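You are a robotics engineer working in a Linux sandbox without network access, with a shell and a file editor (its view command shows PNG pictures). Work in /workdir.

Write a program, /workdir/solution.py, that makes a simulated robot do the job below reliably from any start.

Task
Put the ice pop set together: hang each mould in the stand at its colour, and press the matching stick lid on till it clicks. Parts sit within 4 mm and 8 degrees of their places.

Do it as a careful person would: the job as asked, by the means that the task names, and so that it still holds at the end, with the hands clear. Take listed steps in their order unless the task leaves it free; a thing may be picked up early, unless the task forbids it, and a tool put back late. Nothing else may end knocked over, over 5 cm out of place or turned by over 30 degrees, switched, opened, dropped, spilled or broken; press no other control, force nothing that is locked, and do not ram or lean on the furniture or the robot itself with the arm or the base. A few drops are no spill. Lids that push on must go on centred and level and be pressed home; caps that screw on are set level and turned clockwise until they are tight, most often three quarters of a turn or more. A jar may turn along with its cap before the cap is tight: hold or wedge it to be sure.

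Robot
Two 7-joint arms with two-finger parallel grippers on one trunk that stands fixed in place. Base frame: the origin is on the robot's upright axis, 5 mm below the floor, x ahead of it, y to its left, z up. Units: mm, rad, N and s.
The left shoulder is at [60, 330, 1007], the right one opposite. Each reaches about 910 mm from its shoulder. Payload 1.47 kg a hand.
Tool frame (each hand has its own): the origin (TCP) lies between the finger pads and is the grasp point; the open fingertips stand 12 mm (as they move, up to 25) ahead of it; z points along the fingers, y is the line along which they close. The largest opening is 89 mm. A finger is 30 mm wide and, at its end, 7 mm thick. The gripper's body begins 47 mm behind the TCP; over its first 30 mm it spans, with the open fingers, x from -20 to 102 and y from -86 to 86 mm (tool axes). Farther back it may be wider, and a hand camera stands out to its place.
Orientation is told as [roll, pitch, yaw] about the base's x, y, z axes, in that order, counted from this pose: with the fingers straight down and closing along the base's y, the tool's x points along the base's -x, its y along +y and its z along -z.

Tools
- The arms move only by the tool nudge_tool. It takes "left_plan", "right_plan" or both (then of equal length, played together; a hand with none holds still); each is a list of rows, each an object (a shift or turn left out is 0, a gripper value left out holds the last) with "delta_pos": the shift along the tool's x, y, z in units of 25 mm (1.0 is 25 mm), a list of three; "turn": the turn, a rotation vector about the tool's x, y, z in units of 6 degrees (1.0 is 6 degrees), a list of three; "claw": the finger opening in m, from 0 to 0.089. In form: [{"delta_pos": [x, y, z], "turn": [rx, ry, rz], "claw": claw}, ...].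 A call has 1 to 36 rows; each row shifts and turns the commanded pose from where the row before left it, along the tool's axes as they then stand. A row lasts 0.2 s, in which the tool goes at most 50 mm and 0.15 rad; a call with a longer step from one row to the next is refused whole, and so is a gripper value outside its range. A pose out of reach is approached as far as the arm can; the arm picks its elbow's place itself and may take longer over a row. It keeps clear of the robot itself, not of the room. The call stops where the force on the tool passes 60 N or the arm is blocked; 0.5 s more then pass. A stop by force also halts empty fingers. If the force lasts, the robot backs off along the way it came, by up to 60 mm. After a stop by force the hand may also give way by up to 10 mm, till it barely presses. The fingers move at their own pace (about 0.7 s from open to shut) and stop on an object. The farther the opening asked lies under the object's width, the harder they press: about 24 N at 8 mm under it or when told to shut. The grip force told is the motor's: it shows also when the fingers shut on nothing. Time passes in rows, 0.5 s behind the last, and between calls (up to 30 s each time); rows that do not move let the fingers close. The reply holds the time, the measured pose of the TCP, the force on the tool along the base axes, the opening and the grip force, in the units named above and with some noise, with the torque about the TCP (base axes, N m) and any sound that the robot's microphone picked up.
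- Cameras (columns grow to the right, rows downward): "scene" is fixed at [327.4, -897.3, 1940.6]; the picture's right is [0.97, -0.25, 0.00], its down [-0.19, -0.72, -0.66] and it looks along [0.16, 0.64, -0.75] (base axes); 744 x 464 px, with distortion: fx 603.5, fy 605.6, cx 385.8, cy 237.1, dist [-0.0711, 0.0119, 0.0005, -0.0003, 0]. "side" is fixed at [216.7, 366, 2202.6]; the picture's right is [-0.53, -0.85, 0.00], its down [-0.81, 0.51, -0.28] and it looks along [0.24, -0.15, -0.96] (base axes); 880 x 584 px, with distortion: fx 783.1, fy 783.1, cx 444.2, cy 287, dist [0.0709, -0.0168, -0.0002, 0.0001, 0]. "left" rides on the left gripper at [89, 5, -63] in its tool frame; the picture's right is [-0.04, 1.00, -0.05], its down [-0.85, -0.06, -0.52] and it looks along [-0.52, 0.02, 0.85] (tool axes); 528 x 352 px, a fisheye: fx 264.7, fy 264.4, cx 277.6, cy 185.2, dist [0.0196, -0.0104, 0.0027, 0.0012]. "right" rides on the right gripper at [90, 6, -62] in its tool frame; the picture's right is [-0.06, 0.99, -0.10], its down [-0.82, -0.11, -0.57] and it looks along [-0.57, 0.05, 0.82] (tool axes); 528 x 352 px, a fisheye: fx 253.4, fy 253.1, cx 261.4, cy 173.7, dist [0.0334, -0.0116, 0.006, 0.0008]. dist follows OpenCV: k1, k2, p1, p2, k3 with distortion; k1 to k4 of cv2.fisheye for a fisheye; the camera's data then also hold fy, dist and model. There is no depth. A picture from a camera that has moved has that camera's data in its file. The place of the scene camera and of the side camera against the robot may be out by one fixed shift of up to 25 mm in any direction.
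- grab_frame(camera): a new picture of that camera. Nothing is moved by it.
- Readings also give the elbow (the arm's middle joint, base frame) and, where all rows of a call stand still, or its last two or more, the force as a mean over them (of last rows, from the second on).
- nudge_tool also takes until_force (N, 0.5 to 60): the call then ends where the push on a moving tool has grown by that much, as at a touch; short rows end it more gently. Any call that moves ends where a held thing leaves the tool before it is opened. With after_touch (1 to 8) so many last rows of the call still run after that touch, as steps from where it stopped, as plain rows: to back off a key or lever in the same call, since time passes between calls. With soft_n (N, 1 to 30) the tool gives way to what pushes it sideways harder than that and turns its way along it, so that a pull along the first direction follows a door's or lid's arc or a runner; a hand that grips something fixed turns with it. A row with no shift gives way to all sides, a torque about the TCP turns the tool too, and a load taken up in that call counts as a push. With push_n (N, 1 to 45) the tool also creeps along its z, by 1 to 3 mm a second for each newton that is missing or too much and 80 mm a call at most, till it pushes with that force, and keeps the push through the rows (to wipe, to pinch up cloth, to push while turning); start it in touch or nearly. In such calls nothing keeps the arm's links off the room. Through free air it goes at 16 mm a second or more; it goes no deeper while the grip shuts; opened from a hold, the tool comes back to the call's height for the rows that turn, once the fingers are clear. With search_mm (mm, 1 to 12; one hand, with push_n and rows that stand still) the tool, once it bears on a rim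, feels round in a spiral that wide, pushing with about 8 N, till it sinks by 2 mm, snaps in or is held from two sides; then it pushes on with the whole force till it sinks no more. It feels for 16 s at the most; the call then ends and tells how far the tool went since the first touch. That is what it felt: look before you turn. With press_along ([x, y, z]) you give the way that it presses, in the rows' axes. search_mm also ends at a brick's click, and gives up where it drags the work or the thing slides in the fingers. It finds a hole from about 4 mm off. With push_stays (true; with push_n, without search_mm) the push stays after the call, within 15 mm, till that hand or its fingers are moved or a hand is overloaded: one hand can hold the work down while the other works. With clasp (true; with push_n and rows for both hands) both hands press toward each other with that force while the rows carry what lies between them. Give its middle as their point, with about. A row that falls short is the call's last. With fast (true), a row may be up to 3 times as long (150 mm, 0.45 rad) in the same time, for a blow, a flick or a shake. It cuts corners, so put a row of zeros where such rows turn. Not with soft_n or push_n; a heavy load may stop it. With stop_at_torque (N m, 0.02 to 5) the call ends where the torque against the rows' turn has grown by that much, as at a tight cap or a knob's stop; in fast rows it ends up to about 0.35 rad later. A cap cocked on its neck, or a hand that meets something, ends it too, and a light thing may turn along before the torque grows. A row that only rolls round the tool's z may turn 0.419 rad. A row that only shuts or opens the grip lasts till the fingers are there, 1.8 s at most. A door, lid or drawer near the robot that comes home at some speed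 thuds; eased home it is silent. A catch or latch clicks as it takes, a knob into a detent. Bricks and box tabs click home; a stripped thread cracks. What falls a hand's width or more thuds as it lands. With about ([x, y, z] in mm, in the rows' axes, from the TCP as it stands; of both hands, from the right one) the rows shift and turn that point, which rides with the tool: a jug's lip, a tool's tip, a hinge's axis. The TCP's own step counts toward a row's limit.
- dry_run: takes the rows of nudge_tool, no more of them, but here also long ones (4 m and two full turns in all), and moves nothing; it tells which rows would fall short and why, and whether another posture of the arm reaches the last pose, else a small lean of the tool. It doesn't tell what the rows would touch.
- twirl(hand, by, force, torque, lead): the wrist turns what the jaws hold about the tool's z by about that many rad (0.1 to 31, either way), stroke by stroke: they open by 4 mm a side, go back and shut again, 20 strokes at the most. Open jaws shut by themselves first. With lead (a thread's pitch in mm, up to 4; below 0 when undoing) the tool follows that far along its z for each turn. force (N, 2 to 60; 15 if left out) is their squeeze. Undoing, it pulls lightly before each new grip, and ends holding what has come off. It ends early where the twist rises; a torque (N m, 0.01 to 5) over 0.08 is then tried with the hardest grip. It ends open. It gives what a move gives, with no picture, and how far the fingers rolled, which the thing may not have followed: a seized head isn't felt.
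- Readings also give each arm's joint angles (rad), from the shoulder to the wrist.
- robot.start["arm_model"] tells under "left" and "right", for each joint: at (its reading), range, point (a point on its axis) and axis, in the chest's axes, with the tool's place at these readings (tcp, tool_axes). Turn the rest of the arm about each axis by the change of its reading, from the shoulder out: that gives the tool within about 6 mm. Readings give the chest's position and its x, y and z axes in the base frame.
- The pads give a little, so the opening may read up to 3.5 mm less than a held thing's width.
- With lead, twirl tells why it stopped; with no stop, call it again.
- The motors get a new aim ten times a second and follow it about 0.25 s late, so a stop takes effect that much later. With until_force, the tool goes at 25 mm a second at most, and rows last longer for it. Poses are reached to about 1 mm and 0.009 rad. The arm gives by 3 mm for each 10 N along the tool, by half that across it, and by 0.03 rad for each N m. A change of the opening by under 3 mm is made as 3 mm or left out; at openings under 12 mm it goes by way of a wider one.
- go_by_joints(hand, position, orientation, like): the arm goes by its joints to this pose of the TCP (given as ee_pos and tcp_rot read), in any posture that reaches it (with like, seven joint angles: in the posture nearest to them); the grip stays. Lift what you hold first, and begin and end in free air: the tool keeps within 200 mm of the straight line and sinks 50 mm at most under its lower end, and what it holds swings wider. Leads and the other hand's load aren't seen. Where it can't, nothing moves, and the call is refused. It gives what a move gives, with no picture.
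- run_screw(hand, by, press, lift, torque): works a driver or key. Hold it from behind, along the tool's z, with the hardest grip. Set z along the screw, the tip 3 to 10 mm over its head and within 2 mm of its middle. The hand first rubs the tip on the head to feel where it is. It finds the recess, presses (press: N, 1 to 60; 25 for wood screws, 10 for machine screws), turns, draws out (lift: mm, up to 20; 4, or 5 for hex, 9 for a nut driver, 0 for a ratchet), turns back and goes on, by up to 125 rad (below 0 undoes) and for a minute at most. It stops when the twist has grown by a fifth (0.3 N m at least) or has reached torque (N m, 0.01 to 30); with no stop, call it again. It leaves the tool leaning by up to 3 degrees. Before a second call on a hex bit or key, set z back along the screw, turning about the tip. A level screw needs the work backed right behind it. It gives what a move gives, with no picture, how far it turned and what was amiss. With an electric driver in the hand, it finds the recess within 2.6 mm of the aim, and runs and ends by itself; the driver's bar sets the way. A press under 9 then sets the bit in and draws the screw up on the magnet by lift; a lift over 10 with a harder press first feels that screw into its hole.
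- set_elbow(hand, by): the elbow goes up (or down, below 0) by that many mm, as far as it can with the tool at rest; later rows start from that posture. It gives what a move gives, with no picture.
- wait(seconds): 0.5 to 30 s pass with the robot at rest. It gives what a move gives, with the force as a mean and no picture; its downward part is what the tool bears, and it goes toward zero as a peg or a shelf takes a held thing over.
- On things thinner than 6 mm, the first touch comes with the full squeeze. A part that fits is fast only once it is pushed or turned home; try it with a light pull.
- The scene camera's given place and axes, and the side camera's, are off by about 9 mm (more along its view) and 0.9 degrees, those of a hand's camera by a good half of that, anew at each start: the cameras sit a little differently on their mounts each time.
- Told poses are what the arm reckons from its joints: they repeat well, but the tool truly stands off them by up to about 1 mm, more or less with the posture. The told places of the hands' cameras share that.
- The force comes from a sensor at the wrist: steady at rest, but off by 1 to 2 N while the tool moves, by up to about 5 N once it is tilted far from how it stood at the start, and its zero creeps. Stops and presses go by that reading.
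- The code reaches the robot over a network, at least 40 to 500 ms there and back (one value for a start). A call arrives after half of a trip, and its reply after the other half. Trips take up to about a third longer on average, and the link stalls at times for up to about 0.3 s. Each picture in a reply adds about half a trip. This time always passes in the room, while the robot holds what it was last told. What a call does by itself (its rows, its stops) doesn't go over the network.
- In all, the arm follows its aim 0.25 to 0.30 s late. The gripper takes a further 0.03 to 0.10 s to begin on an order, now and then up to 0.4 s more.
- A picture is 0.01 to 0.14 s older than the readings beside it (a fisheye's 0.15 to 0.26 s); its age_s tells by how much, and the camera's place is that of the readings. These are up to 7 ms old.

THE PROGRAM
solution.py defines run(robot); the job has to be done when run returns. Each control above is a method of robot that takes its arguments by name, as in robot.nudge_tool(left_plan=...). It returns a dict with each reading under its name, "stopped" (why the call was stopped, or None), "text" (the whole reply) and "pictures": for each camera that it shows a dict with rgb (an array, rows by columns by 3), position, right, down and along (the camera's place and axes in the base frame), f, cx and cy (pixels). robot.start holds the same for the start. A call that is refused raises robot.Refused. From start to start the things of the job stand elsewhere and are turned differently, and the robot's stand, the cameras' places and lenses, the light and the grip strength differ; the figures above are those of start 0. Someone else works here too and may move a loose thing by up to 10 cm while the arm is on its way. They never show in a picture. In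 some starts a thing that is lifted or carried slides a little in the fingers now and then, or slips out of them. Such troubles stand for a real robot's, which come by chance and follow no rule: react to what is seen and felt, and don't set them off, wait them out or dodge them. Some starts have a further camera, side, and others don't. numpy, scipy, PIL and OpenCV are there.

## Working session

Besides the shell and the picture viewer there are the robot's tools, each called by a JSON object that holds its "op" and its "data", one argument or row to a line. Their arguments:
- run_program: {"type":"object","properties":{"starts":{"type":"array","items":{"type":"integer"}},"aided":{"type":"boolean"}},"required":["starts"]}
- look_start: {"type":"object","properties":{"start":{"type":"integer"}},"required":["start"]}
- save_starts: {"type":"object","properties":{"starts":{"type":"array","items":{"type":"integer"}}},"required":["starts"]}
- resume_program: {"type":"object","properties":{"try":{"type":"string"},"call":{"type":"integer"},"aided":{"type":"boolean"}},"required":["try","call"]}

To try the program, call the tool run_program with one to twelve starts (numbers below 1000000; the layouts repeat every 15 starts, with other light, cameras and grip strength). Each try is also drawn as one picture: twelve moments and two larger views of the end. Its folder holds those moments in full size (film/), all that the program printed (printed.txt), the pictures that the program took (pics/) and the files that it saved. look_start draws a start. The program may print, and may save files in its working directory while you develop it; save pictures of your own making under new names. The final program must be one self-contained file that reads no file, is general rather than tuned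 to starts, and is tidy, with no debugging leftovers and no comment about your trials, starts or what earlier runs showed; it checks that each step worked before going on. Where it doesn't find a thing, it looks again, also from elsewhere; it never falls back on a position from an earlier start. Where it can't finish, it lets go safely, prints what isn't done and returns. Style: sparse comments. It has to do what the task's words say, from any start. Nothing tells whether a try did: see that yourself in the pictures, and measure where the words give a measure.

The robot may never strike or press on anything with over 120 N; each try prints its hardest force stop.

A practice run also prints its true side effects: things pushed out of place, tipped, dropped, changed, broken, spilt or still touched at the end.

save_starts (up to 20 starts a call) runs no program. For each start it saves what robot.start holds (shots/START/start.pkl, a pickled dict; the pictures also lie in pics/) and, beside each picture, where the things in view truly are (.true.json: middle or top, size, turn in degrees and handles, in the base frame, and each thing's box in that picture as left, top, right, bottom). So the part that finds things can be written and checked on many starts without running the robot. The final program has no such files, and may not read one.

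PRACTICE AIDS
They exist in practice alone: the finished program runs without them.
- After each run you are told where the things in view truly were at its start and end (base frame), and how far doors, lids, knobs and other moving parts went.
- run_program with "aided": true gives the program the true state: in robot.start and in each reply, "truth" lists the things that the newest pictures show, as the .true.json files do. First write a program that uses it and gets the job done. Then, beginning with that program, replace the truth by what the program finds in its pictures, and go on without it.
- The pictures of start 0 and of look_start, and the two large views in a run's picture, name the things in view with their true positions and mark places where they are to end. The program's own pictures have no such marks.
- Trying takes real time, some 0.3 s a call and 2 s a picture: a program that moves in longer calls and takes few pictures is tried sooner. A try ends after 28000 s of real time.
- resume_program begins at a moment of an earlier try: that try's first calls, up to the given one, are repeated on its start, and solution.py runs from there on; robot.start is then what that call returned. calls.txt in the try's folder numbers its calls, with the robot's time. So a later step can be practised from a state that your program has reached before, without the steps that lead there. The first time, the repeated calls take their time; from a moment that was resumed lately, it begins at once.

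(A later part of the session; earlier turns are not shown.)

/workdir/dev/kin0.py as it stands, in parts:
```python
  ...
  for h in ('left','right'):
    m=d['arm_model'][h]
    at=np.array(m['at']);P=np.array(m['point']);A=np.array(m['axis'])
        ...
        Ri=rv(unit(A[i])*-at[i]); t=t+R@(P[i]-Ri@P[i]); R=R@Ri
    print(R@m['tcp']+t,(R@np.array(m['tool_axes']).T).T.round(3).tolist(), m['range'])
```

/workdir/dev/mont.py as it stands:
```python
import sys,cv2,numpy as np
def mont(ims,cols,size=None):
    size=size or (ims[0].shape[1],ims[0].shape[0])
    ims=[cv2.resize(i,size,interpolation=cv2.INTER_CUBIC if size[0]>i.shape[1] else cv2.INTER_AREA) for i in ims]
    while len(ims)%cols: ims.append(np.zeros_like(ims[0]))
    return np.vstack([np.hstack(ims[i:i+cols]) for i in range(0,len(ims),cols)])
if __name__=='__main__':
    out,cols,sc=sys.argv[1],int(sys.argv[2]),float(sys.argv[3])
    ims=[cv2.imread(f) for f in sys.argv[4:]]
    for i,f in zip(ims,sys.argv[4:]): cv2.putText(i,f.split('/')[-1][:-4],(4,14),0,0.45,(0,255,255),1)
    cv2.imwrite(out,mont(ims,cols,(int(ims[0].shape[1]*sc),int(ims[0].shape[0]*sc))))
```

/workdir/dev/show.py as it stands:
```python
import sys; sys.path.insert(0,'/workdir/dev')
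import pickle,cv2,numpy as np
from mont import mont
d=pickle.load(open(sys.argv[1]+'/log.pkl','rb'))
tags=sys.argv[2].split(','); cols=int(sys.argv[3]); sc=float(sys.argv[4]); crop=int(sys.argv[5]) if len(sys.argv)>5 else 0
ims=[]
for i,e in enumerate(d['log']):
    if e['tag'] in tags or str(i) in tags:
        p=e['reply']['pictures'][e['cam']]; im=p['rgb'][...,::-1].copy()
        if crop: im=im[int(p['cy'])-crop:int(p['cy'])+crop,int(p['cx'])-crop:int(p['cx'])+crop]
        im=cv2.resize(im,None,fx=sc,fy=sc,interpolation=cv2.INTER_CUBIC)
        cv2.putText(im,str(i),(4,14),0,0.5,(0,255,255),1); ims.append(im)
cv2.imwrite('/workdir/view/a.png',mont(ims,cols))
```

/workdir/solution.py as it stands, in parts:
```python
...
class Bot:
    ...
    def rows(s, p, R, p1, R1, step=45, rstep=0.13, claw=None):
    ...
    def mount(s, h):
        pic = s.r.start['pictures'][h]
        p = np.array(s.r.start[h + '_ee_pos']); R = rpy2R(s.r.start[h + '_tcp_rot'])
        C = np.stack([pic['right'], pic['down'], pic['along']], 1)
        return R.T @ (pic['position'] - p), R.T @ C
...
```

View /workdir/view/a.png

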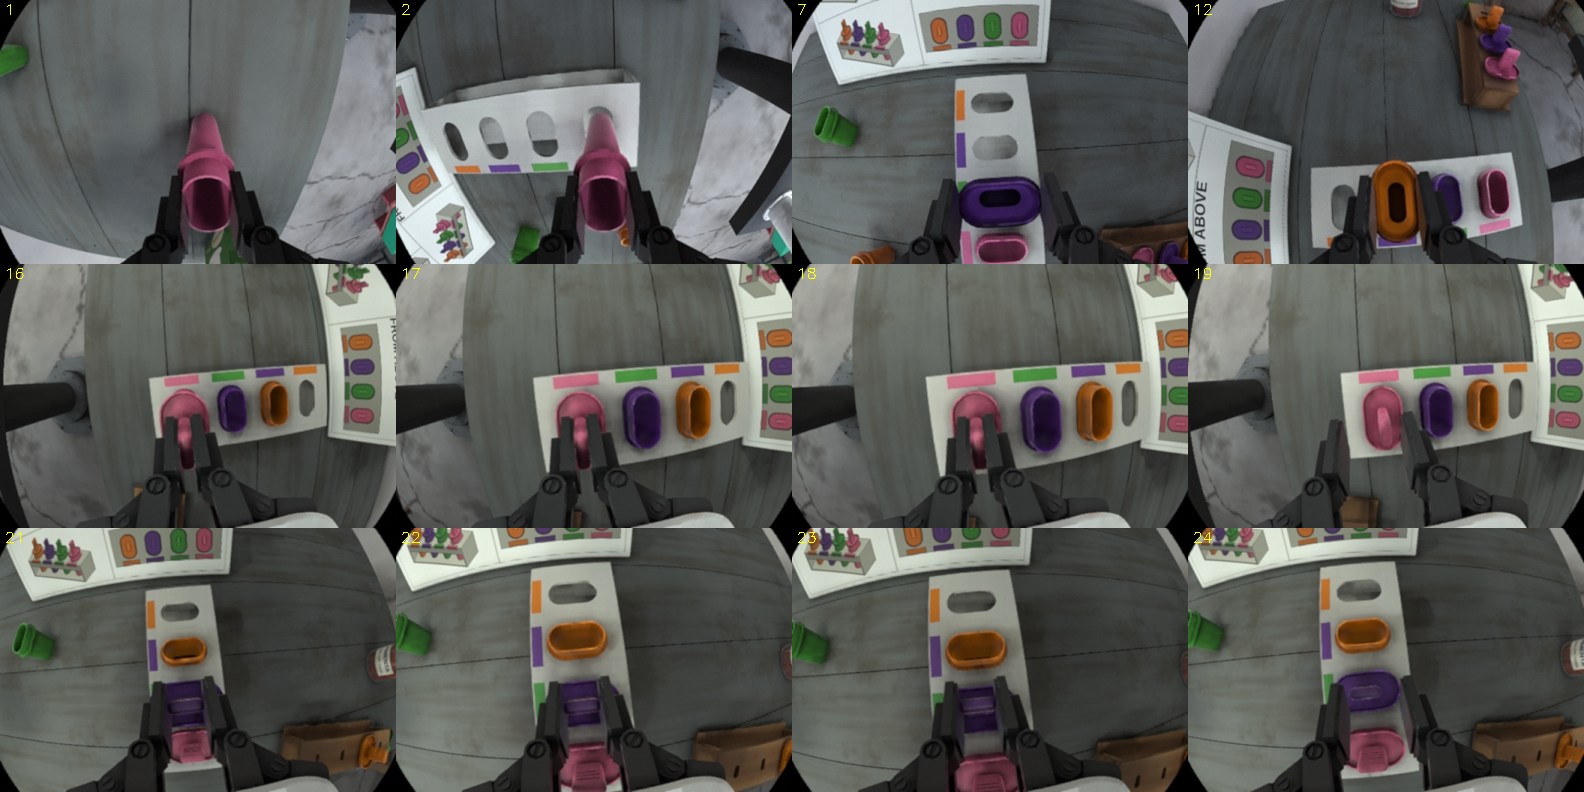

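```bash
mkdir -p /workdir/src && cd /workdir
cat > src/10_geom.py <<'EOF'
"""Puts the ice pop set together: moulds into the stand, then stick lids onto the moulds."""
import itertools

import cv2
import numpy as np
from scipy import ndimage
from scipy.spatial.transform import Rotation

HANDS = ("left", "right")
OTHER = {"left": "right", "right": "left"}
SIDE = {"left": 1, "right": -1}
COLOURS = ("orange", "purple", "green", "pink")
EX, EY, UP = np.eye(3)
TOOL_DOWN = np.diag([-1.0, 1.0, -1.0])


class Trouble(Exception):
    """A step did not work out and has to be planned anew."""


# ---------------------------------------------------------------- geometry

def norm(v):
    return np.sqrt(dot(v, v))


def dot(a, b):
    return np.einsum("...i,...i->...", a, b)


def unit(v):
    v = np.asarray(v, float)
    return v / np.maximum(norm(v), 1e-9)[..., None]


def rot(vector):
    return Rotation.from_rotvec(vector).as_matrix()


def rotvec(matrix):
    return Rotation.from_matrix(matrix).as_rotvec()


def frame(axes=np.eye(3), origin=(0, 0, 0)):
    axes, origin = np.asarray(axes, float), np.asarray(origin, float)
    pose = np.zeros(np.broadcast_shapes(axes.shape[:-2], origin.shape[:-1]) + (4, 4))
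    pose[..., :3, :3], pose[..., :3, 3], pose[..., 3, 3] = axes, origin, 1
    return pose


def inverse(pose):
    return np.linalg.inv(pose)


def apply(pose, points):
    return points @ np.swapaxes(pose[..., :3, :3], -1, -2) + pose[..., None, :3, 3]


def shifted(pose, by):
    return frame(pose[..., :3, :3], pose[..., :3, 3] + by)


def gap(a, b):
    """Distance and angle between two poses."""
    return norm(a[:3, 3] - b[:3, 3]), norm(rotvec(a[:3, :3].T @ b[:3, :3]))


def swing(a, b):
    """The shortest rotation that takes direction a to direction b."""
    axis = np.cross(a, b)
    return rot(unit(axis) * np.arctan2(norm(axis), dot(a, b))[..., None])


def leaning(azimuth, lean):
    """Tool axes with the camera side toward azimuth and the fingers leaning that way."""
    out = np.array([np.cos(azimuth), np.sin(azimuth), 0])
    z, x = out * np.sin(lean) - UP * np.cos(lean), out * np.cos(lean) + UP * np.sin(lean)
    return np.stack([x, np.cross(z, x), z], 1)


def grid(*axes):
    return np.stack(np.meshgrid(*axes, indexing="ij"), -1).reshape(-1, len(axes)).astype(float)


def ramp(x, start, end):
    return np.clip((x - start) / (end - start), 0, 1)


EOF
cat > src/20_kin.py <<'EOF'
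# ---------------------------------------------------------------- kinematics

class Arm:
    """Forward and inverse kinematics of one arm, from the robot's own arm model."""

    def __init__(self, start, hand):
        model = start["arm_model"][hand]
        chest = np.array(start["chest position"], float)
        self.limits = np.array(model["range"])
        self.points, self.axes = np.array(model["point"]) + chest, unit(model["axis"])
        self.tool = frame(np.array(model["tool_axes"]).T, model["tcp"] + chest)
        links = self.links(-np.array([model["at"]]))[:, 0]
        self.points = np.array([apply(link, p[None])[0] for link, p in zip(links, self.points)])
        self.axes = np.round([link[:3, :3] @ a for link, a in zip(links, self.axes)])
        self.tool = links[-1] @ self.tool
        self.tool[:3, :3] = np.round(self.tool[:3, :3])
        self.shoulder = self.points[0]

    def links(self, joints):
        pose, out = frame(), []
        for point, axis, angle in zip(self.points, self.axes, joints.T):
            turn = rot(angle[:, None] * axis)
            pose = pose @ frame(turn, point - turn @ point)
            out.append(pose)
        return np.array(out)

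    def forward(self, joints):
        """Tool poses, and spheres (centres, radii) that cover the arm behind the hand."""
        links = self.links(joints)
        elbow, wrist = (apply(links[i], self.points[i][None]) for i in (3, 5))
        bend = apply(links[3], np.array([[self.points[5][0], *self.points[3][1:]]]) + 70 * UP)
        centres = [self.shoulder + (elbow - self.shoulder) * t for t in (0.4, 0.7, 1)]
        centres += [bend + (wrist - bend) * t for t in np.linspace(0, 1, 6)]
        radii = np.array([75, 75, 80, 60, 55, 60, 75, 80, 80.0])
        return links[-1] @ self.tool, np.concatenate(centres, 1), radii

    def solve(self, poses):
        """Joint angles with the elbow up, and a cost of each posture (inf: out of reach)."""
        upper, fore = self.points[3] - self.shoulder, self.points[5] - self.points[3]
        offset, _, length = abs(self.tool[:3, 3] - self.points[5])
        a, b = norm(upper), norm(fore)
        x, y, z, tcp = (poses[:, None, :3, i] for i in range(4))
        flange = tcp - length * z - self.shoulder
        ahead = unit(flange - z * dot(flange, z)[..., None])
        spin = np.tile(np.radians([0, 4, -4, 10, -10, 18, -18, 28, -28, 42, -42, 60, -60, 85, -85]), 2)
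        branch = np.repeat([1, -1], len(spin) // 2)
        u = ahead * np.cos(spin)[:, None] + np.cross(z, ahead) * np.sin(spin)[:, None]
        reach = norm(flange - offset * u)
        line = (flange - offset * u) / reach[..., None]
        d = np.clip(reach, 150, a + b - 1)
        at_shoulder = np.arccos((a * a + d * d - b * b) / (2 * a * d)) + np.arctan2(upper[0], upper[2])
        at_wrist = np.arccos((b * b + d * d - a * a) / (2 * b * d)) - np.arctan2(fore[0], fore[2])
        along, across = dot(line, z), dot(line, u)
        ratio = np.cos(at_wrist) / np.hypot(along, across)
        q6 = np.arctan2(across, along) + branch * np.arccos(np.clip(ratio, -1, 1))
        forearm = np.cos(q6)[..., None] * z + np.sin(q6)[..., None] * u
        hinge, pitch = unit(np.cross(line, forearm)), np.cross(u, z)
        q5 = np.arctan2(dot(np.cross(hinge, pitch), forearm), dot(hinge, pitch))
        q7 = np.arctan2(-dot(u, y), dot(u, x))
        swivel = np.arccos(np.clip(dot(hinge, unit(np.cross(UP, line))), -1, 1))
        cost = (0.6 * swivel ** 2 + 0.1 * q5 ** 2 + 0.02 * q7 ** 2 + ramp(abs(q7), 2.1, 2.7)
                + 1.5 * ramp(reach, a + b - 55, a + b - 5) ** 2 + 0.5 * ramp(q6, 0.3, -0.5))
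        cost[(ratio > 1) | (reach > a + b - 5) | (reach < 270) | (swivel > 1.0) | (abs(q5) > 1.9)
             | (abs(q7) > 2.7) | (q6 < -0.7) | (q6 > 2.6)] = np.inf
        best = np.arange(len(poses)), cost.argmin(1)
        line, hinge, lift = line[best], hinge[best], at_shoulder[best][:, None]
        humerus = line * np.cos(lift) - np.cross(hinge, line) * np.sin(lift)
        level = unit(np.cross(UP, humerus))
        sign = np.where(dot(level, hinge) < 0, -1, 1)
        level *= sign[:, None]
        q1, q2 = np.arctan2(-level[:, 0], level[:, 1]), sign * np.arccos(np.clip(humerus[:, 2], -1, 1))
        q3 = np.arctan2(dot(np.cross(level, hinge), humerus), dot(level, hinge))
        joints = np.stack([q1, q2, q3, (at_shoulder + at_wrist)[best], q5[best], q6[best], q7[best]], 1)
        return joints * self.axes.sum(1), cost[best]


EOF
cat > dev/survey_run.py <<'EOF'
import pickle
SURVEY = (((450, 300, 1230), (620, 280), 0), ((480, 620, 1200), (680, 400), 110), ((760, 600, 1200), (740, 380), 80),
          ((820, 330, 1230), (780, 300), 0), ((780, 60, 1200), (760, 200), -80), ((470, 60, 1200), (680, 180), -135))
def survey_pose(mount, h, eye, aim, az):
    s = SIDE[h]; eye = np.array(eye) * [1, s, 1]; aim = np.array([aim[0], aim[1] * s, 745])
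    R = leaning(np.radians(az * s), 0); R = swing(R @ mount[:3, 2], unit(aim - eye)) @ R
    return frame(R, eye - R @ mount[:3, 3])
def toolpose(r, h): return frame(Rotation.from_euler('xyz', r[h + '_tcp_rot']).as_matrix() @ TOOL_DOWN, r[h + '_ee_pos'])
def mountof(st, h):
    p = st['pictures'][h]; return inverse(toolpose(st, h)) @ frame(np.stack([p['right'], p['down'], p['along']], 1), p['position'])
def run(robot):
    st = robot.start; last = [st]; log = []; truth = {}
    arms = {h: Arm(st, h) for h in HANDS}; mounts = {h: mountof(st, h) for h in HANDS}
    def follow(h, poses):
        cur = toolpose(last[0], h); rows = []
        for p in poses:
            d = inverse(cur) @ p; cur = p
            rows.append(dict(delta_pos=(d[:3, 3] / 25).tolist(), turn=(rotvec(d[:3, :3]) / np.radians(6)).tolist()))
        rows += [{}]
        for i in range(0, len(rows), 36): last[0] = robot.nudge_tool(**{h + '_plan': rows[i:i + 36]})
    def go(h, pose):
        q, c = arms[h].solve(pose[None])
        if not np.isfinite(c[0]): return False
        q0 = np.array(last[0][h + '_joint angles']); n = 3
        while True:
            P = arms[h].forward(np.linspace(q0, q[0], n))[0]
            if all(gap(a, b)[0] < 42 and gap(a, b)[1] < 0.13 for a, b in zip(P, P[1:])): break
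            n += 2
        follow(h, list(P[1:]))
        log.append(dict(cam=None, tag='move', hand=h, want=q[0], got=last[0][h + '_joint angles'], err=gap(pose, toolpose(last[0], h)), stopped=last[0]['stopped'], clock=last[0]['clock'], n=n))
        return True
    def snap(h, tag):
        r = robot.grab_frame(camera=h)
        for t in r['truth']: truth[t['name']] = t
        log.append(dict(cam=h, tag=tag, reply=r, last={k: v for k, v in last[0].items() if k != 'pictures'}))
    home = {h: survey_pose(mounts[h], h, *SURVEY[0]) for h in HANDS}
    for h in HANDS:
        cur = toolpose(last[0], h)
        follow(h, [shifted(cur, UP * (1150 - cur[2, 3]) * t) for t in (.25, .5, .75, 1)])
        last[0] = robot.go_by_joints(hand=h, position=home[h][:3, 3].tolist(), orientation=Rotation.from_matrix(home[h][:3, :3] @ TOOL_DOWN).as_euler('xyz').tolist(), like=arms[h].solve(home[h][None])[0][0].tolist())
    for h in HANDS:
        for v in SURVEY:
            if go(h, survey_pose(mounts[h], h, *v)): snap(h, 'survey')
        go(h, home[h])
    for h in HANDS:
        for n, t in list(truth.items()):
            if not (n == 'mould stand' or (h == 'left' and n in ('orange ice pop mould', 'green ice pop mould')) or (h == 'right' and 'stick' in n)): continue
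            c = np.array(t['centre']); z = c[2] + 130
            for o in truth.values():
                if o['name'] != 'leaflet' and norm(np.array(o['centre'][:2]) - c[:2]) < 330: z = max(z, o['foot_top_z'][1] + 40)
            d = c - arms[h].shoulder; az = np.arctan2(d[1], d[0])
            p = np.r_[c[:2] - 50 * unit(d[:2]), z]
            if go(h, frame(leaning(az, 0.3), p)) or go(h, frame(leaning(az, 0.8), p)): snap(h, n)
        go(h, home[h])
    pickle.dump(dict(start=st, log=log, truth=truth), open('log.pkl', 'wb'))
EOF
cat src/10_geom.py src/20_kin.py dev/survey_run.py > solution.py
cat > dev/t.py <<'EOF'
import sys; sys.path.insert(0,'/workdir')
from solution import *
import time
np.set_printoptions(precision=2,suppress=True,linewidth=150)
st=pickle.load(open('shots/0/start.pkl','rb'))
for h in HANDS:
    a=Arm(st,h); P=np.array([survey_pose(mountof(st,h),h,*v) for v in SURVEY]); q,c=a.solve(P)
    print(np.c_[q,c,P[:,:3,3]], abs(a.forward(q)[0]-P).max())
t=time.time(); a.solve(np.tile(P,(2000,1,1))); print(time.time()-t)
EOF
python3 dev/t.py
```

```text
[[   0.78   -1.08   -0.49    2.66   -1.02    0.81    0.85    0.51  442.61  300.97 1121.53]
 [   0.2    -0.01   -0.63    1.6     0.      1.38    1.59    0.05  523.9   542.64 1137.47]
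 [   2.88   -1.28   -0.08    0.51    3.14    2.32    1.12     inf  743.53  519.65 1128.62]
 [  -0.04    0.52    0.05    1.03    0.      1.13    0.03    0.31  769.12  329.07 1133.92]
 [  -2.89   -1.31    0.21    0.51   -3.14    2.21   -1.12     inf  774.63  130.51 1117.41]
 [   0.31    0.14    0.08    1.42    0.11    1.5    -2.04    0.08  541.63  105.5  1132.03]] 64.38456524606204
[[  -3.05   -2.22   -0.02    2.79    3.14    2.76    0.13     inf  447.87 -284.54 1121.86]
 [   0.96    0.06   -1.41    1.61    0.      1.31    1.62    0.06  539.07 -553.72 1136.32]
 [   2.89   -1.29   -0.12    0.51    3.14    2.23    1.16     inf  761.65 -520.41 1125.16]
 [   0.04    0.46   -0.06    1.16    0.15    0.99   -0.01    0.06  774.16 -311.89 1132.49]
 [  -2.89   -1.31    0.3     0.51    3.14    2.24   -1.07     inf  758.22 -123.54 1113.83]
 [   0.11    0.17    0.29    1.4     0.1     1.59   -2.01    0.08  527.84 -115.92 1126.07]] 58.27959726726624
0.15373659133911133
```

```bash
cd /workdir && ls src dev && python3 - <<'EOF'
s=open('dev/survey_run.py').read()
a=s.index('SURVEY ='); b=s.index('def survey_pose')
s=s[:a]+"""SURVEY = (((560, 330, 1230), (600, 300), 0), ((460, 620, 1200), (680, 400), 110), ((710, 600, 1190), (760, 420), 60),
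          ((830, 330, 1220), (800, 300), 0), ((730, 50, 1190), (780, 150), -70), ((450, 60, 1200), (680, 180), -135))
"""+s[b:]
open('dev/survey_run.py','w').write(s)
EOF
cat src/10_geom.py src/20_kin.py dev/survey_run.py > solution.py; python3 dev/t.py
```

```text
dev:
base.py
dims.py
kin0.py
mont.py
rect.py
show.py
survey_run.py
t.py

src:
10_geom.py
20_kin.py
[[   0.05   -0.49   -0.05    2.31   -0.      0.7     0.04    0.    525.51  328.76 1126.89]
 [  -0.25   -0.08   -0.2     1.69   -0.      1.34    1.59    0.05  506.95  543.32 1138.87]
 [  -0.24    0.42   -0.07    1.19    0.      1.2     0.89    0.04  695.96  528.93 1108.92]
 [  -0.04    0.54    0.05    1.03   -0.      1.08    0.03    0.32  780.97  328.88 1122.96]
 [   0.19    0.62    0.09    0.93    0.17    1.25   -1.09    0.67  733.4   113.36 1101.71]
 [   0.36    0.06    0.05    1.53    0.1     1.45   -2.04    0.08  524.35  104.75 1134.49]] 0.05892019743680521
[[   0.08   -0.51   -0.05    2.36    0.1     0.59   -0.      0.    530.77 -311.86 1126.3 ]
 [  -1.13   -0.08    0.67    1.69   -0.      1.27    1.63    0.06  522.02 -554.68 1138.16]
 [  -0.18    0.41   -0.13    1.25    0.      1.06    0.94    0.02  714.19 -525.63 1110.07]
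 [   0.04    0.49   -0.05    1.15    0.15    0.95   -0.01    0.06  786.05 -311.73 1121.65]
 [   0.07    0.59    0.28    1.      0.16    1.24   -1.07    0.45  719.03 -104.6  1096.  ]
 [  -0.06    0.08    0.47    1.5     0.1     1.54   -2.01    0.08  510.87 -115.34 1128.09]] 0.10081445921082377
0.1889200210571289
```

{"op": "run_program", "data": {
  "starts": [105,106,107,108,109,110,111,112,113,118,119,116],
  "aided": true
}}

```text
start 105: the program ran to its end; ended at 94 s after 48 calls; force stops 0; side effects: none; picture: runs/005_start105/film.png
truly, at the start (base frame, mm): mould stand middle [734.0, 114.0, 783.0], turned -169.0 degrees; orange ice pop mould middle [569.0, 277.0, 788.0], turned -87.0 degrees; purple ice pop mould middle [686.0, 297.0, 788.0], turned -38.0 degrees; green ice pop mould middle [768.0, 397.0, 788.0], turned -97.0 degrees; pink ice pop mould middle [556.0, 460.0, 788.0], turned -166.0 degrees; orange stick lid middle [616.0, -204.0, 812.0], turned 88.0 degrees; purple stick lid middle [616.0, -147.0, 812.0], turned 90.0 degrees; green stick lid middle [603.0, -359.0, 760.0], turned -126.0 degrees; pink stick lid middle [616.0, -91.0, 812.0], turned 90.0 degrees; wooden lid rest middle [616.0, -175.0, 778.0], turned -90.0 degrees; mate tea box middle [484.0, 621.0, 810.0], turned 84.0 degrees
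truly, at the end (base frame, mm): mould stand middle [734.0, 114.0, 783.0], turned -169.0 degrees; orange ice pop mould middle [569.0, 277.0, 788.0], turned -87.0 degrees; purple ice pop mould middle [686.0, 297.0, 788.0], turned -38.0 degrees; green ice pop mould middle [768.0, 397.0, 788.0], turned -97.0 degrees; pink ice pop mould middle [556.0, 460.0, 788.0], turned -166.0 degrees; orange stick lid middle [616.0, -204.0, 812.0], turned 88.0 degrees; purple stick lid middle [616.0, -147.0, 812.0], turned 90.0 degrees; green stick lid middle [603.0, -359.0, 760.0], turned -126.0 degrees; pink stick lid middle [616.0, -91.0, 812.0], turned 90.0 degrees; wooden lid rest middle [616.0, -175.0, 778.0], turned -90.0 degrees; pickled chilli jar middle [785.0, -324.0, 805.0], turned 171.0 degrees; mate tea box middle [484.0, 621.0, 810.0], turned 84.0 degrees

start 106: the program ran to its end; ended at 84 s after 48 calls; force stops 0; side effects: none; picture: runs/005_start106/film.png
truly, at the start (base frame, mm): mould stand middle [820.0, 161.0, 787.0], turned -33.0 degrees; orange ice pop mould middle [567.0, 241.0, 793.0], turned -9.0 degrees; purple ice pop mould middle [484.0, 408.0, 793.0], turned 166.0 degrees; green ice pop mould middle [639.0, 495.0, 793.0], turned 126.0 degrees; pink ice pop mould middle [699.0, 308.0, 793.0], turned -64.0 degrees; orange stick lid middle [597.0, -43.0, 817.0], turned 102.0 degrees; purple stick lid middle [626.0, 40.0, 772.0], turned 100.0 degrees; green stick lid middle [673.0, -191.0, 765.0], turned 102.0 degrees; pink stick lid middle [609.0, -100.0, 817.0], turned -49.0 degrees; wooden lid rest middle [603.0, -72.0, 782.0], turned -78.0 degrees
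truly, at the end (base frame, mm): mould stand middle [820.0, 161.0, 787.0], turned -33.0 degrees; orange ice pop mould middle [567.0, 241.0, 793.0], turned -9.0 degrees; purple ice pop mould middle [484.0, 408.0, 793.0], turned 166.0 degrees; green ice pop mould middle [639.0, 495.0, 793.0], turned 126.0 degrees; pink ice pop mould middle [699.0, 308.0, 793.0], turned -64.0 degrees; orange stick lid middle [597.0, -43.0, 817.0], turned 102.0 degrees; purple stick lid middle [626.0, 40.0, 772.0], turned 100.0 degrees; green stick lid middle [673.0, -191.0, 765.0], turned 102.0 degrees; pink stick lid middle [609.0, -100.0, 817.0], turned -49.0 degrees; dish soap bottle middle [719.0, -363.0, 844.0], turned -46.0 degrees; wooden lid rest middle [603.0, -72.0, 782.0], turned -78.0 degrees

start 107: the program ran to its end; ended at 85 s after 48 calls; force stops 0; side effects: none; picture: runs/005_start107/film.png
truly, at the start (base frame, mm): mould stand middle [794.0, 35.0, 780.0], turned -134.0 degrees; orange ice pop mould middle [660.0, 284.0, 785.0], turned 124.0 degrees; purple ice pop mould middle [812.0, 241.0, 785.0], turned -73.0 degrees; green ice pop mould middle [640.0, 89.0, 785.0], turned 123.0 degrees; pink ice pop mould middle [646.0, 189.0, 785.0], turned -26.0 degrees; orange stick lid middle [942.0, -343.0, 808.0], turned 140.0 degrees; purple stick lid middle [804.0, -116.0, 758.0], turned -89.0 degrees; green stick lid middle [874.0, -257.0, 808.0], turned 154.0 degrees; pink stick lid middle [908.0, -300.0, 808.0], turned -52.0 degrees; pepper seedling middle [518.0, 400.0, 806.0], turned -56.0 degrees; mate tea box middle [708.0, 520.0, 808.0], turned -155.0 degrees
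truly, at the end (base frame, mm): mould stand middle [794.0, 35.0, 780.0], turned -134.0 degrees; orange ice pop mould middle [660.0, 284.0, 785.0], turned 124.0 degrees; purple ice pop mould middle [812.0, 241.0, 785.0], turned -73.0 degrees; green ice pop mould middle [640.0, 89.0, 785.0], turned 123.0 degrees; pink ice pop mould middle [646.0, 189.0, 785.0], turned -26.0 degrees; orange stick lid middle [942.0, -343.0, 808.0], turned 140.0 degrees; purple stick lid middle [804.0, -116.0, 758.0], turned -89.0 degrees; green stick lid middle [874.0, -257.0, 808.0], turned 154.0 degrees; pink stick lid middle [908.0, -300.0, 808.0], turned -52.0 degrees; pepper seedling middle [518.0, 400.0, 806.0], turned -56.0 degrees; mate tea box middle [708.0, 520.0, 808.0], turned -155.0 degrees

start 108: the program ran to its end; ended at 106 s after 48 calls; force stops 0; side effects: none; picture: runs/005_start108/film.png
truly, at the start (base frame, mm): mould stand middle [663.0, 276.0, 782.0], turned -166.0 degrees; orange ice pop mould middle [485.0, 292.0, 787.0], turned 35.0 degrees; purple ice pop mould middle [666.0, 405.0, 787.0], turned -137.0 degrees; green ice pop mould middle [532.0, 533.0, 787.0], turned -5.0 degrees; pink ice pop mould middle [482.0, 449.0, 787.0], turned -98.0 degrees; orange stick lid middle [713.0, -140.0, 760.0], turned -69.0 degrees; purple stick lid middle [675.0, 76.0, 760.0], turned 24.0 degrees; green stick lid middle [739.0, -140.0, 768.0], turned -175.0 degrees; pink stick lid middle [655.0, -54.0, 760.0], turned -116.0 degrees; wooden lid rest middle [799.0, -35.0, 777.0], turned -62.0 degrees
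truly, at the end (base frame, mm): mould stand middle [663.0, 276.0, 782.0], turned -166.0 degrees; orange ice pop mould middle [485.0, 292.0, 787.0], turned 35.0 degrees; purple ice pop mould middle [666.0, 405.0, 787.0], turned -137.0 degrees; green ice pop mould middle [532.0, 533.0, 787.0], turned -5.0 degrees; pink ice pop mould middle [482.0, 449.0, 787.0], turned -98.0 degrees; orange stick lid middle [713.0, -140.0, 760.0], turned -69.0 degrees; purple stick lid middle [675.0, 76.0, 760.0], turned 24.0 degrees; green stick lid middle [739.0, -140.0, 768.0], turned -175.0 degrees; pink stick lid middle [655.0, -54.0, 760.0], turned -116.0 degrees

start 109: the program ran to its end; ended at 94 s after 48 calls; force stops 0; side effects: none; picture: runs/005_start109/film.png
truly, at the start (base frame, mm): mould stand middle [701.0, 184.0, 779.0], turned -10.0 degrees; orange ice pop mould middle [847.0, 350.0, 784.0], turned -147.0 degrees; purple ice pop mould middle [603.0, 449.0, 784.0], turned -23.0 degrees; green ice pop mould middle [760.0, 351.0, 784.0], turned 48.0 degrees; pink ice pop mould middle [563.0, 309.0, 784.0], turned 138.0 degrees; orange stick lid middle [607.0, -58.0, 757.0], turned 154.0 degrees; purple stick lid middle [681.0, 112.0, 763.0], turned 155.0 degrees; green stick lid middle [791.0, -115.0, 763.0], turned -12.0 degrees; pink stick lid middle [683.0, -36.0, 807.0], turned 76.0 degrees; wooden lid rest middle [688.0, -63.0, 774.0], turned -81.0 degrees
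truly, at the end (base frame, mm): mould stand middle [701.0, 184.0, 779.0], turned -10.0 degrees; orange ice pop mould middle [847.0, 350.0, 784.0], turned -147.0 degrees; purple ice pop mould middle [603.0, 449.0, 784.0], turned -23.0 degrees; green ice pop mould middle [760.0, 351.0, 784.0], turned 48.0 degrees; pink ice pop mould middle [563.0, 309.0, 784.0], turned 138.0 degrees; orange stick lid middle [607.0, -58.0, 757.0], turned 154.0 degrees; purple stick lid middle [681.0, 112.0, 763.0], turned 155.0 degrees; green stick lid middle [791.0, -115.0, 763.0], turned -12.0 degrees; pink stick lid middle [683.0, -36.0, 807.0], turned 76.0 degrees

start 110: the program ran to its end; ended at 95 s after 48 calls; force stops 0; side effects: none; picture: runs/005_start110/film.png
truly, at the start (base frame, mm): mould stand middle [737.0, -192.0, 787.0], turned 130.0 degrees; orange ice pop mould middle [732.0, 117.0, 793.0], turned -100.0 degrees; purple ice pop mould middle [803.0, 313.0, 793.0], turned 22.0 degrees; green ice pop mould middle [590.0, 96.0, 793.0], turned -39.0 degrees; pink ice pop mould middle [674.0, 260.0, 793.0], turned -64.0 degrees; orange stick lid middle [519.0, -307.0, 816.0], turned -103.0 degrees; purple stick lid middle [546.0, -133.0, 764.0], turned -39.0 degrees; green stick lid middle [501.0, -360.0, 816.0], turned -107.0 degrees; pink stick lid middle [538.0, -255.0, 816.0], turned -115.0 degrees; wooden lid rest middle [529.0, -281.0, 782.0], turned -109.0 degrees; peach tin middle [662.0, -361.0, 807.0], turned 126.0 degrees
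truly, at the end (base frame, mm): mould stand middle [737.0, -192.0, 787.0], turned 130.0 degrees; orange ice pop mould middle [732.0, 117.0, 793.0], turned -100.0 degrees; purple ice pop mould middle [803.0, 313.0, 793.0], turned 22.0 degrees; green ice pop mould middle [590.0, 96.0, 793.0], turned -39.0 degrees; pink ice pop mould middle [674.0, 260.0, 793.0], turned -64.0 degrees; orange stick lid middle [519.0, -307.0, 816.0], turned -103.0 degrees; purple stick lid middle [546.0, -133.0, 764.0], turned -39.0 degrees; green stick lid middle [501.0, -360.0, 816.0], turned -107.0 degrees; pink stick lid middle [538.0, -255.0, 816.0], turned -115.0 degrees; peach tin middle [662.0, -361.0, 807.0], turned 126.0 degrees; wooden lid rest middle [529.0, -281.0, 782.0], turned -109.0 degrees

start 111: the program ran to its end; ended at 84 s after 48 calls; force stops 0; side effects: none; picture: runs/005_start111/film.png
truly, at the start (base frame, mm): mould stand middle [623.0, 19.0, 766.0], turned 90.0 degrees; orange ice pop mould middle [721.0, 176.0, 771.0], turned 95.0 degrees; purple ice pop mould middle [702.0, 288.0, 771.0], turned 12.0 degrees; green ice pop mould middle [836.0, 254.0, 771.0], turned 132.0 degrees; pink ice pop mould middle [553.0, 197.0, 771.0], turned -92.0 degrees; orange stick lid middle [628.0, -269.0, 793.0], turned 93.0 degrees; purple stick lid middle [624.0, -322.0, 793.0], turned -102.0 degrees; green stick lid middle [588.0, -463.0, 744.0], turned -53.0 degrees; pink stick lid middle [631.0, -215.0, 793.0], turned -93.0 degrees; plastic beaker middle [543.0, 410.0, 783.0], turned 25.0 degrees; wooden lid rest middle [626.0, -295.0, 761.0], turned -93.0 degrees
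truly, at the end (base frame, mm): mould stand middle [623.0, 19.0, 766.0], turned 90.0 degrees; orange ice pop mould middle [721.0, 176.0, 771.0], turned 95.0 degrees; purple ice pop mould middle [702.0, 288.0, 771.0], turned 12.0 degrees; green ice pop mould middle [836.0, 254.0, 771.0], turned 132.0 degrees; pink ice pop mould middle [553.0, 197.0, 771.0], turned -92.0 degrees; orange stick lid middle [628.0, -269.0, 793.0], turned 93.0 degrees; purple stick lid middle [624.0, -322.0, 793.0], turned -102.0 degrees; green stick lid middle [588.0, -463.0, 744.0], turned -53.0 degrees; pink stick lid middle [631.0, -215.0, 793.0], turned -93.0 degrees; plastic beaker middle [543.0, 410.0, 783.0], turned 25.0 degrees; wooden lid rest middle [626.0, -295.0, 761.0], turned -93.0 degrees; peach tin middle [790.0, 415.0, 788.0], turned 1.0 degrees

start 112: the program ran to its end; ended at 86 s after 48 calls; force stops 0; side effects: none; picture: runs/005_start112/film.png
truly, at the start (base frame, mm): mould stand middle [725.0, 39.0, 786.0], turned 160.0 degrees; orange ice pop mould middle [616.0, 317.0, 791.0], turned -92.0 degrees; purple ice pop mould middle [531.0, 322.0, 791.0], turned 171.0 degrees; green ice pop mould middle [762.0, 261.0, 791.0], turned -110.0 degrees; pink ice pop mould middle [645.0, 415.0, 791.0], turned -161.0 degrees; orange stick lid middle [711.0, -238.0, 770.0], turned 98.0 degrees; purple stick lid middle [648.0, -142.0, 815.0], turned 84.0 degrees; green stick lid middle [682.0, -347.0, 761.0], turned 51.0 degrees; pink stick lid middle [638.0, -84.0, 815.0], turned 84.0 degrees
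truly, at the end (base frame, mm): mould stand middle [725.0, 39.0, 786.0], turned 160.0 degrees; orange ice pop mould middle [616.0, 317.0, 791.0], turned -92.0 degrees; purple ice pop mould middle [531.0, 322.0, 791.0], turned 171.0 degrees; green ice pop mould middle [762.0, 261.0, 791.0], turned -110.0 degrees; pink ice pop mould middle [645.0, 415.0, 791.0], turned -161.0 degrees; orange stick lid middle [711.0, -238.0, 770.0], turned 98.0 degrees; purple stick lid middle [648.0, -142.0, 815.0], turned 84.0 degrees; green stick lid middle [682.0, -347.0, 761.0], turned 51.0 degrees; pink stick lid middle [638.0, -84.0, 815.0], turned 84.0 degrees; dish soap bottle middle [783.0, 382.0, 842.0], turned 158.0 degrees; wooden lid rest middle [653.0, -171.0, 780.0], turned -80.0 degrees; cashew soda can middle [799.0, -401.0, 807.0], turned 120.0 degrees

start 113: the program ran to its end; ended at 89 s after 48 calls; force stops 0; side effects: none; picture: runs/005_start113/film.png
truly, at the start (base frame, mm): mould stand middle [816.0, 187.0, 768.0], turned -79.0 degrees; orange ice pop mould middle [556.0, 591.0, 773.0], turned -28.0 degrees; purple ice pop mould middle [607.0, 393.0, 773.0], turned -98.0 degrees; green ice pop mould middle [661.0, 281.0, 773.0], turned 32.0 degrees; pink ice pop mould middle [701.0, 195.0, 773.0], turned 110.0 degrees; orange stick lid middle [698.0, -43.0, 797.0], turned 119.0 degrees; purple stick lid middle [598.0, 48.0, 753.0], turned 127.0 degrees; green stick lid middle [714.0, -214.0, 745.0], turned -126.0 degrees; pink stick lid middle [671.0, 6.0, 797.0], turned 125.0 degrees; returnable bottle middle [707.0, 538.0, 869.0], turned 161.0 degrees; wooden lid rest middle [684.0, -19.0, 763.0], turned -61.0 degrees
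truly, at the end (base frame, mm): mould stand middle [816.0, 187.0, 768.0], turned -79.0 degrees; orange ice pop mould middle [556.0, 591.0, 773.0], turned -28.0 degrees; purple ice pop mould middle [607.0, 393.0, 773.0], turned -98.0 degrees; green ice pop mould middle [661.0, 281.0, 773.0], turned 32.0 degrees; pink ice pop mould middle [701.0, 195.0, 773.0], turned 110.0 degrees; orange stick lid middle [698.0, -43.0, 797.0], turned 119.0 degrees; purple stick lid middle [598.0, 48.0, 753.0], turned 127.0 degrees; green stick lid middle [714.0, -214.0, 745.0], turned -126.0 degrees; pink stick lid middle [671.0, 6.0, 797.0], turned 125.0 degrees; returnable bottle middle [707.0, 538.0, 869.0], turned 161.0 degrees

start 118: the program ran to its end; ended at 81 s after 48 calls; force stops 0; side effects: none; picture: runs/005_start118/film.png
truly, at the start (base frame, mm): mould stand middle [691.0, -149.0, 773.0], turned -110.0 degrees; orange ice pop mould middle [595.0, 151.0, 778.0], turned -129.0 degrees; purple ice pop mould middle [838.0, -1.0, 778.0], turned 10.0 degrees; green ice pop mould middle [756.0, 266.0, 778.0], turned -139.0 degrees; pink ice pop mould middle [730.0, 364.0, 778.0], turned -6.0 degrees; orange stick lid middle [552.0, -154.0, 801.0], turned 99.0 degrees; purple stick lid middle [558.0, -100.0, 801.0], turned 101.0 degrees; green stick lid middle [508.0, -353.0, 750.0], turned 153.0 degrees; pink stick lid middle [546.0, -209.0, 801.0], turned -96.0 degrees; wooden lid rest middle [549.0, -182.0, 768.0], turned -96.0 degrees
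truly, at the end (base frame, mm): mould stand middle [691.0, -149.0, 773.0], turned -110.0 degrees; orange ice pop mould middle [595.0, 151.0, 778.0], turned -129.0 degrees; purple ice pop mould middle [838.0, -1.0, 778.0], turned 10.0 degrees; green ice pop mould middle [756.0, 266.0, 778.0], turned -139.0 degrees; pink ice pop mould middle [730.0, 364.0, 778.0], turned -6.0 degrees; orange stick lid middle [552.0, -154.0, 801.0], turned 99.0 degrees; purple stick lid middle [558.0, -100.0, 801.0], turned 101.0 degrees; green stick lid middle [508.0, -353.0, 750.0], turned 153.0 degrees; pink stick lid middle [546.0, -209.0, 801.0], turned -96.0 degrees; wooden lid rest middle [549.0, -182.0, 768.0], turned -96.0 degrees

start 119: the program ran to its end; ended at 87 s after 48 calls; force stops 0; side effects: none; picture: runs/005_start119/film.png
truly, at the start (base frame, mm): mould stand middle [768.0, 155.0, 776.0], turned 101.0 degrees; orange ice pop mould middle [690.0, 339.0, 781.0], turned -57.0 degrees; purple ice pop mould middle [549.0, 342.0, 781.0], turned 14.0 degrees; green ice pop mould middle [577.0, 241.0, 781.0], turned -12.0 degrees; pink ice pop mould middle [767.0, 419.0, 781.0], turned -75.0 degrees; orange stick lid middle [581.0, -148.0, 755.0], turned -137.0 degrees; purple stick lid middle [631.0, 54.0, 755.0], turned -17.0 degrees; green stick lid middle [601.0, -241.0, 755.0], turned -137.0 degrees; pink stick lid middle [687.0, -90.0, 802.0], turned 93.0 degrees; wooden lid rest middle [689.0, -116.0, 771.0], turned -87.0 degrees
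truly, at the end (base frame, mm): mould stand middle [768.0, 155.0, 776.0], turned 101.0 degrees; orange ice pop mould middle [690.0, 339.0, 781.0], turned -57.0 degrees; purple ice pop mould middle [549.0, 342.0, 781.0], turned 14.0 degrees; green ice pop mould middle [577.0, 241.0, 781.0], turned -12.0 degrees; pink ice pop mould middle [767.0, 419.0, 781.0], turned -75.0 degrees; orange stick lid middle [581.0, -148.0, 755.0], turned -137.0 degrees; purple stick lid middle [631.0, 54.0, 755.0], turned -17.0 degrees; green stick lid middle [601.0, -241.0, 755.0], turned -137.0 degrees; pink stick lid middle [687.0, -90.0, 802.0], turned 93.0 degrees; wooden lid rest middle [689.0, -116.0, 771.0], turned -87.0 degrees

start 116: the program ran to its end; ended at 88 s after 48 calls; force stops 0; side effects: none; picture: runs/005_start116/film.png
truly, at the start (base frame, mm): mould stand middle [779.0, 52.0, 784.0], turned 6.0 degrees; orange ice pop mould middle [687.0, 382.0, 789.0], turned -162.0 degrees; purple ice pop mould middle [753.0, 258.0, 789.0], turned -147.0 degrees; green ice pop mould middle [589.0, 304.0, 789.0], turned 131.0 degrees; pink ice pop mould middle [600.0, 102.0, 789.0], turned -14.0 degrees; orange stick lid middle [614.0, -105.0, 813.0], turned 115.0 degrees; purple stick lid middle [632.0, -220.0, 813.0], turned 99.0 degrees; green stick lid middle [696.0, -266.0, 767.0], turned 6.0 degrees; pink stick lid middle [623.0, -163.0, 813.0], turned 126.0 degrees; pepper seedling middle [772.0, -464.0, 807.0], turned 66.0 degrees
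truly, at the end (base frame, mm): mould stand middle [779.0, 52.0, 784.0], turned 6.0 degrees; orange ice pop mould middle [687.0, 382.0, 789.0], turned -162.0 degrees; purple ice pop mould middle [753.0, 258.0, 789.0], turned -147.0 degrees; green ice pop mould middle [589.0, 304.0, 789.0], turned 131.0 degrees; pink ice pop mould middle [600.0, 102.0, 789.0], turned -14.0 degrees; orange stick lid middle [614.0, -105.0, 813.0], turned 115.0 degrees; purple stick lid middle [632.0, -220.0, 813.0], turned 99.0 degrees; green stick lid middle [696.0, -266.0, 767.0], turned 6.0 degrees; pink stick lid middle [623.0, -163.0, 813.0], turned 126.0 degrees; wooden lid rest middle [628.0, -191.0, 779.0], turned -81.0 degrees; pepper seedling middle [772.0, -464.0, 807.0], turned 66.0 degrees
```

```bash
cd /workdir
python3 dev/show.py runs/005_start107 survey 4 0.75; python3 - <<'EOF'
import pickle,numpy as np
np.set_printoptions(precision=2,suppress=True,linewidth=170)
d=pickle.load(open('/workdir/runs/005_start107/log.pkl','rb'))
for e in d['log']:
    if e['tag']=='move' and e['hand']=='right': print(e['want'],np.array(e['got']),np.array(e['err']),e['stopped'],e['clock'],e['n'])
import glob
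for f in sorted(glob.glob('/workdir/runs/005*/log.pkl')):
    d=pickle.load(open(f,'rb'))
    print(f[-11:-8],[(n,t['centre'],t['size'],t['yaw']) for n,t in d['truth'].items() if n=='leaflet'],[(n[:8],t['size'][2]) for n,t in d['truth'].items() if not any(k in n for k in ('stick','mould','rest','leaf'))],[t['tilt'] for n,t in d['truth'].items() if 'stick' in n])
EOF
```

```text
[-0.04 -0.5   0.05  2.3   0.    0.73  0.06] [-0.03 -0.5   0.05  2.3  -0.01  0.73  0.07] [0.29 0.  ] None 33.4 3
[-1.51 -0.07  1.01  1.62  0.1   1.4   1.51] [-0.48 -0.03  0.03  1.62  0.04  1.4   1.55] [1.27 0.  ] None 37.6 17
[-0.22  0.48 -0.09  1.08  0.    1.29  0.88] [-0.35  0.48  0.12  1.08 -0.11  1.29  0.93] [0.61 0.  ] None 40.2 9
[ 0.03  0.55 -0.03  1.02 -0.    1.11  0.04] [-0.18  0.56  0.33  1.   -0.23  1.13  0.14] [1.37 0.  ] None 43.3 11
[ 0.21  0.54  0.07  1.05  0.16  1.18 -1.09] [-0.14  0.62  0.68  1.04 -0.25  1.19 -0.91] [1.27 0.  ] None 46.6 13
[-0.2   0.01  0.6   1.59  0.1   1.4  -2.07] [-0.58  0.01  0.98  1.59  0.1   1.39 -2.07] [1.67 0.  ] None 49.5 11
[-0.04 -0.5   0.05  2.3   0.    0.73  0.06] [-0.87 -0.67  0.68  2.25  0.65  0.89 -0.42] [1.79 0.  ] None 54.5 21
[ 0.46  1.    0.    0.7  -0.    1.15  0.  ] [ 0.26  1.04  0.56  0.69 -0.53  1.19  0.16] [1.05 0.  ] None 71.3 21
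[-0.01  0.9  -0.    1.15  0.    0.3   0.  ] [-0.28  0.96  0.42  1.1  -0.67  0.37  0.38] [0.97 0.  ] None 75.2 15
[ 0.28  0.7   0.    1.2  -0.    0.93 -0.  ] [-0.07  0.78  0.58  1.18 -0.48  1.    0.23] [1.1 0. ] None 77.7 9
[ 0.09  0.97 -0.    0.74  0.    1.13  0.  ] [-0.09  1.02  0.47  0.71 -0.44  1.17  0.13] [0.75 0.01] None 79.8 7
[ 0.04  0.76 -0.    1.39 -0.    0.19  0.  ] [-0.26  0.81  0.37  1.35 -0.67  0.27  0.44] [0.83 0.  ] None 82.1 7
[-0.04 -0.5   0.05  2.3   0.    0.73  0.06] [-0.37 -0.52  0.33  2.29  0.24  0.74 -0.11] [0.85 0.01] None 85.0 11
105 [('leaflet', [1011.0, 285.0, 885.0], [444.0, 204.0, 280.0], -81.0)] [('pickled ', 120.0), ('mate tea', 130.0)] [0, 0, 78, 0]
106 [('leaflet', [1041.0, 276.0, 874.0], [399.0, 183.0, 252.0], -71.0)] [('dish soa', 192.0), ('cornmeal', 160.0)] [0, 78, 83, 0]
107 [('leaflet', [1063.0, 243.0, 876.0], [420.0, 193.0, 265.0], -45.0)] [('pepper s', 125.0), ('mate tea', 130.0), ('cornmeal', 160.0)] [0, 78, 0, 0]
108 [('leaflet', [965.0, 364.0, 872.0], [398.0, 183.0, 252.0], -78.0)] [('pickled ', 120.0)] [78, 78, 81, 78]
109 [('leaflet', [1035.0, 1.0, 867.0], [392.0, 180.0, 248.0], -106.0)] [] [78, 109, 109, 0]
110 [('leaflet', [1037.0, -183.0, 891.0], [447.0, 205.0, 282.0], -105.0)] [('peach ti', 115.0)] [0, 78, 0, 0]
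111 [('leaflet', [943.0, -115.0, 857.0], [401.0, 184.0, 253.0], -94.0)] [('plastic ', 105.0), ('peach ti', 115.0)] [0, 0, 78, 0]
112 [('leaflet', [1082.0, 21.0, 878.0], [416.0, 191.0, 263.0], -81.0)] [('dish soa', 192.0), ('cashew s', 122.0)] [78, 0, 78, 0]
113 [('leaflet', [1017.0, 147.0, 861.0], [416.0, 191.0, 263.0], -82.0)] [('returnab', 278.0)] [0, 78, 78, 0]
116 [('leaflet', [1051.0, 177.0, 870.0], [397.0, 182.0, 251.0], -90.0)] [('pepper s', 125.0), ('cashew s', 122.0)] [0, 0, 109, 0]
118 [('leaflet', [1038.0, -73.0, 866.0], [412.0, 189.0, 260.0], -109.0)] [('dish soa', 192.0), ('pepper s', 125.0), ('black sc', 170.0)] [0, 0, 78, 0]
119 [('leaflet', [1048.0, 124.0, 866.0], [395.0, 181.0, 250.0], -80.0)] [('long-lif', 200.0)] [78, 78, 78, 0]
```

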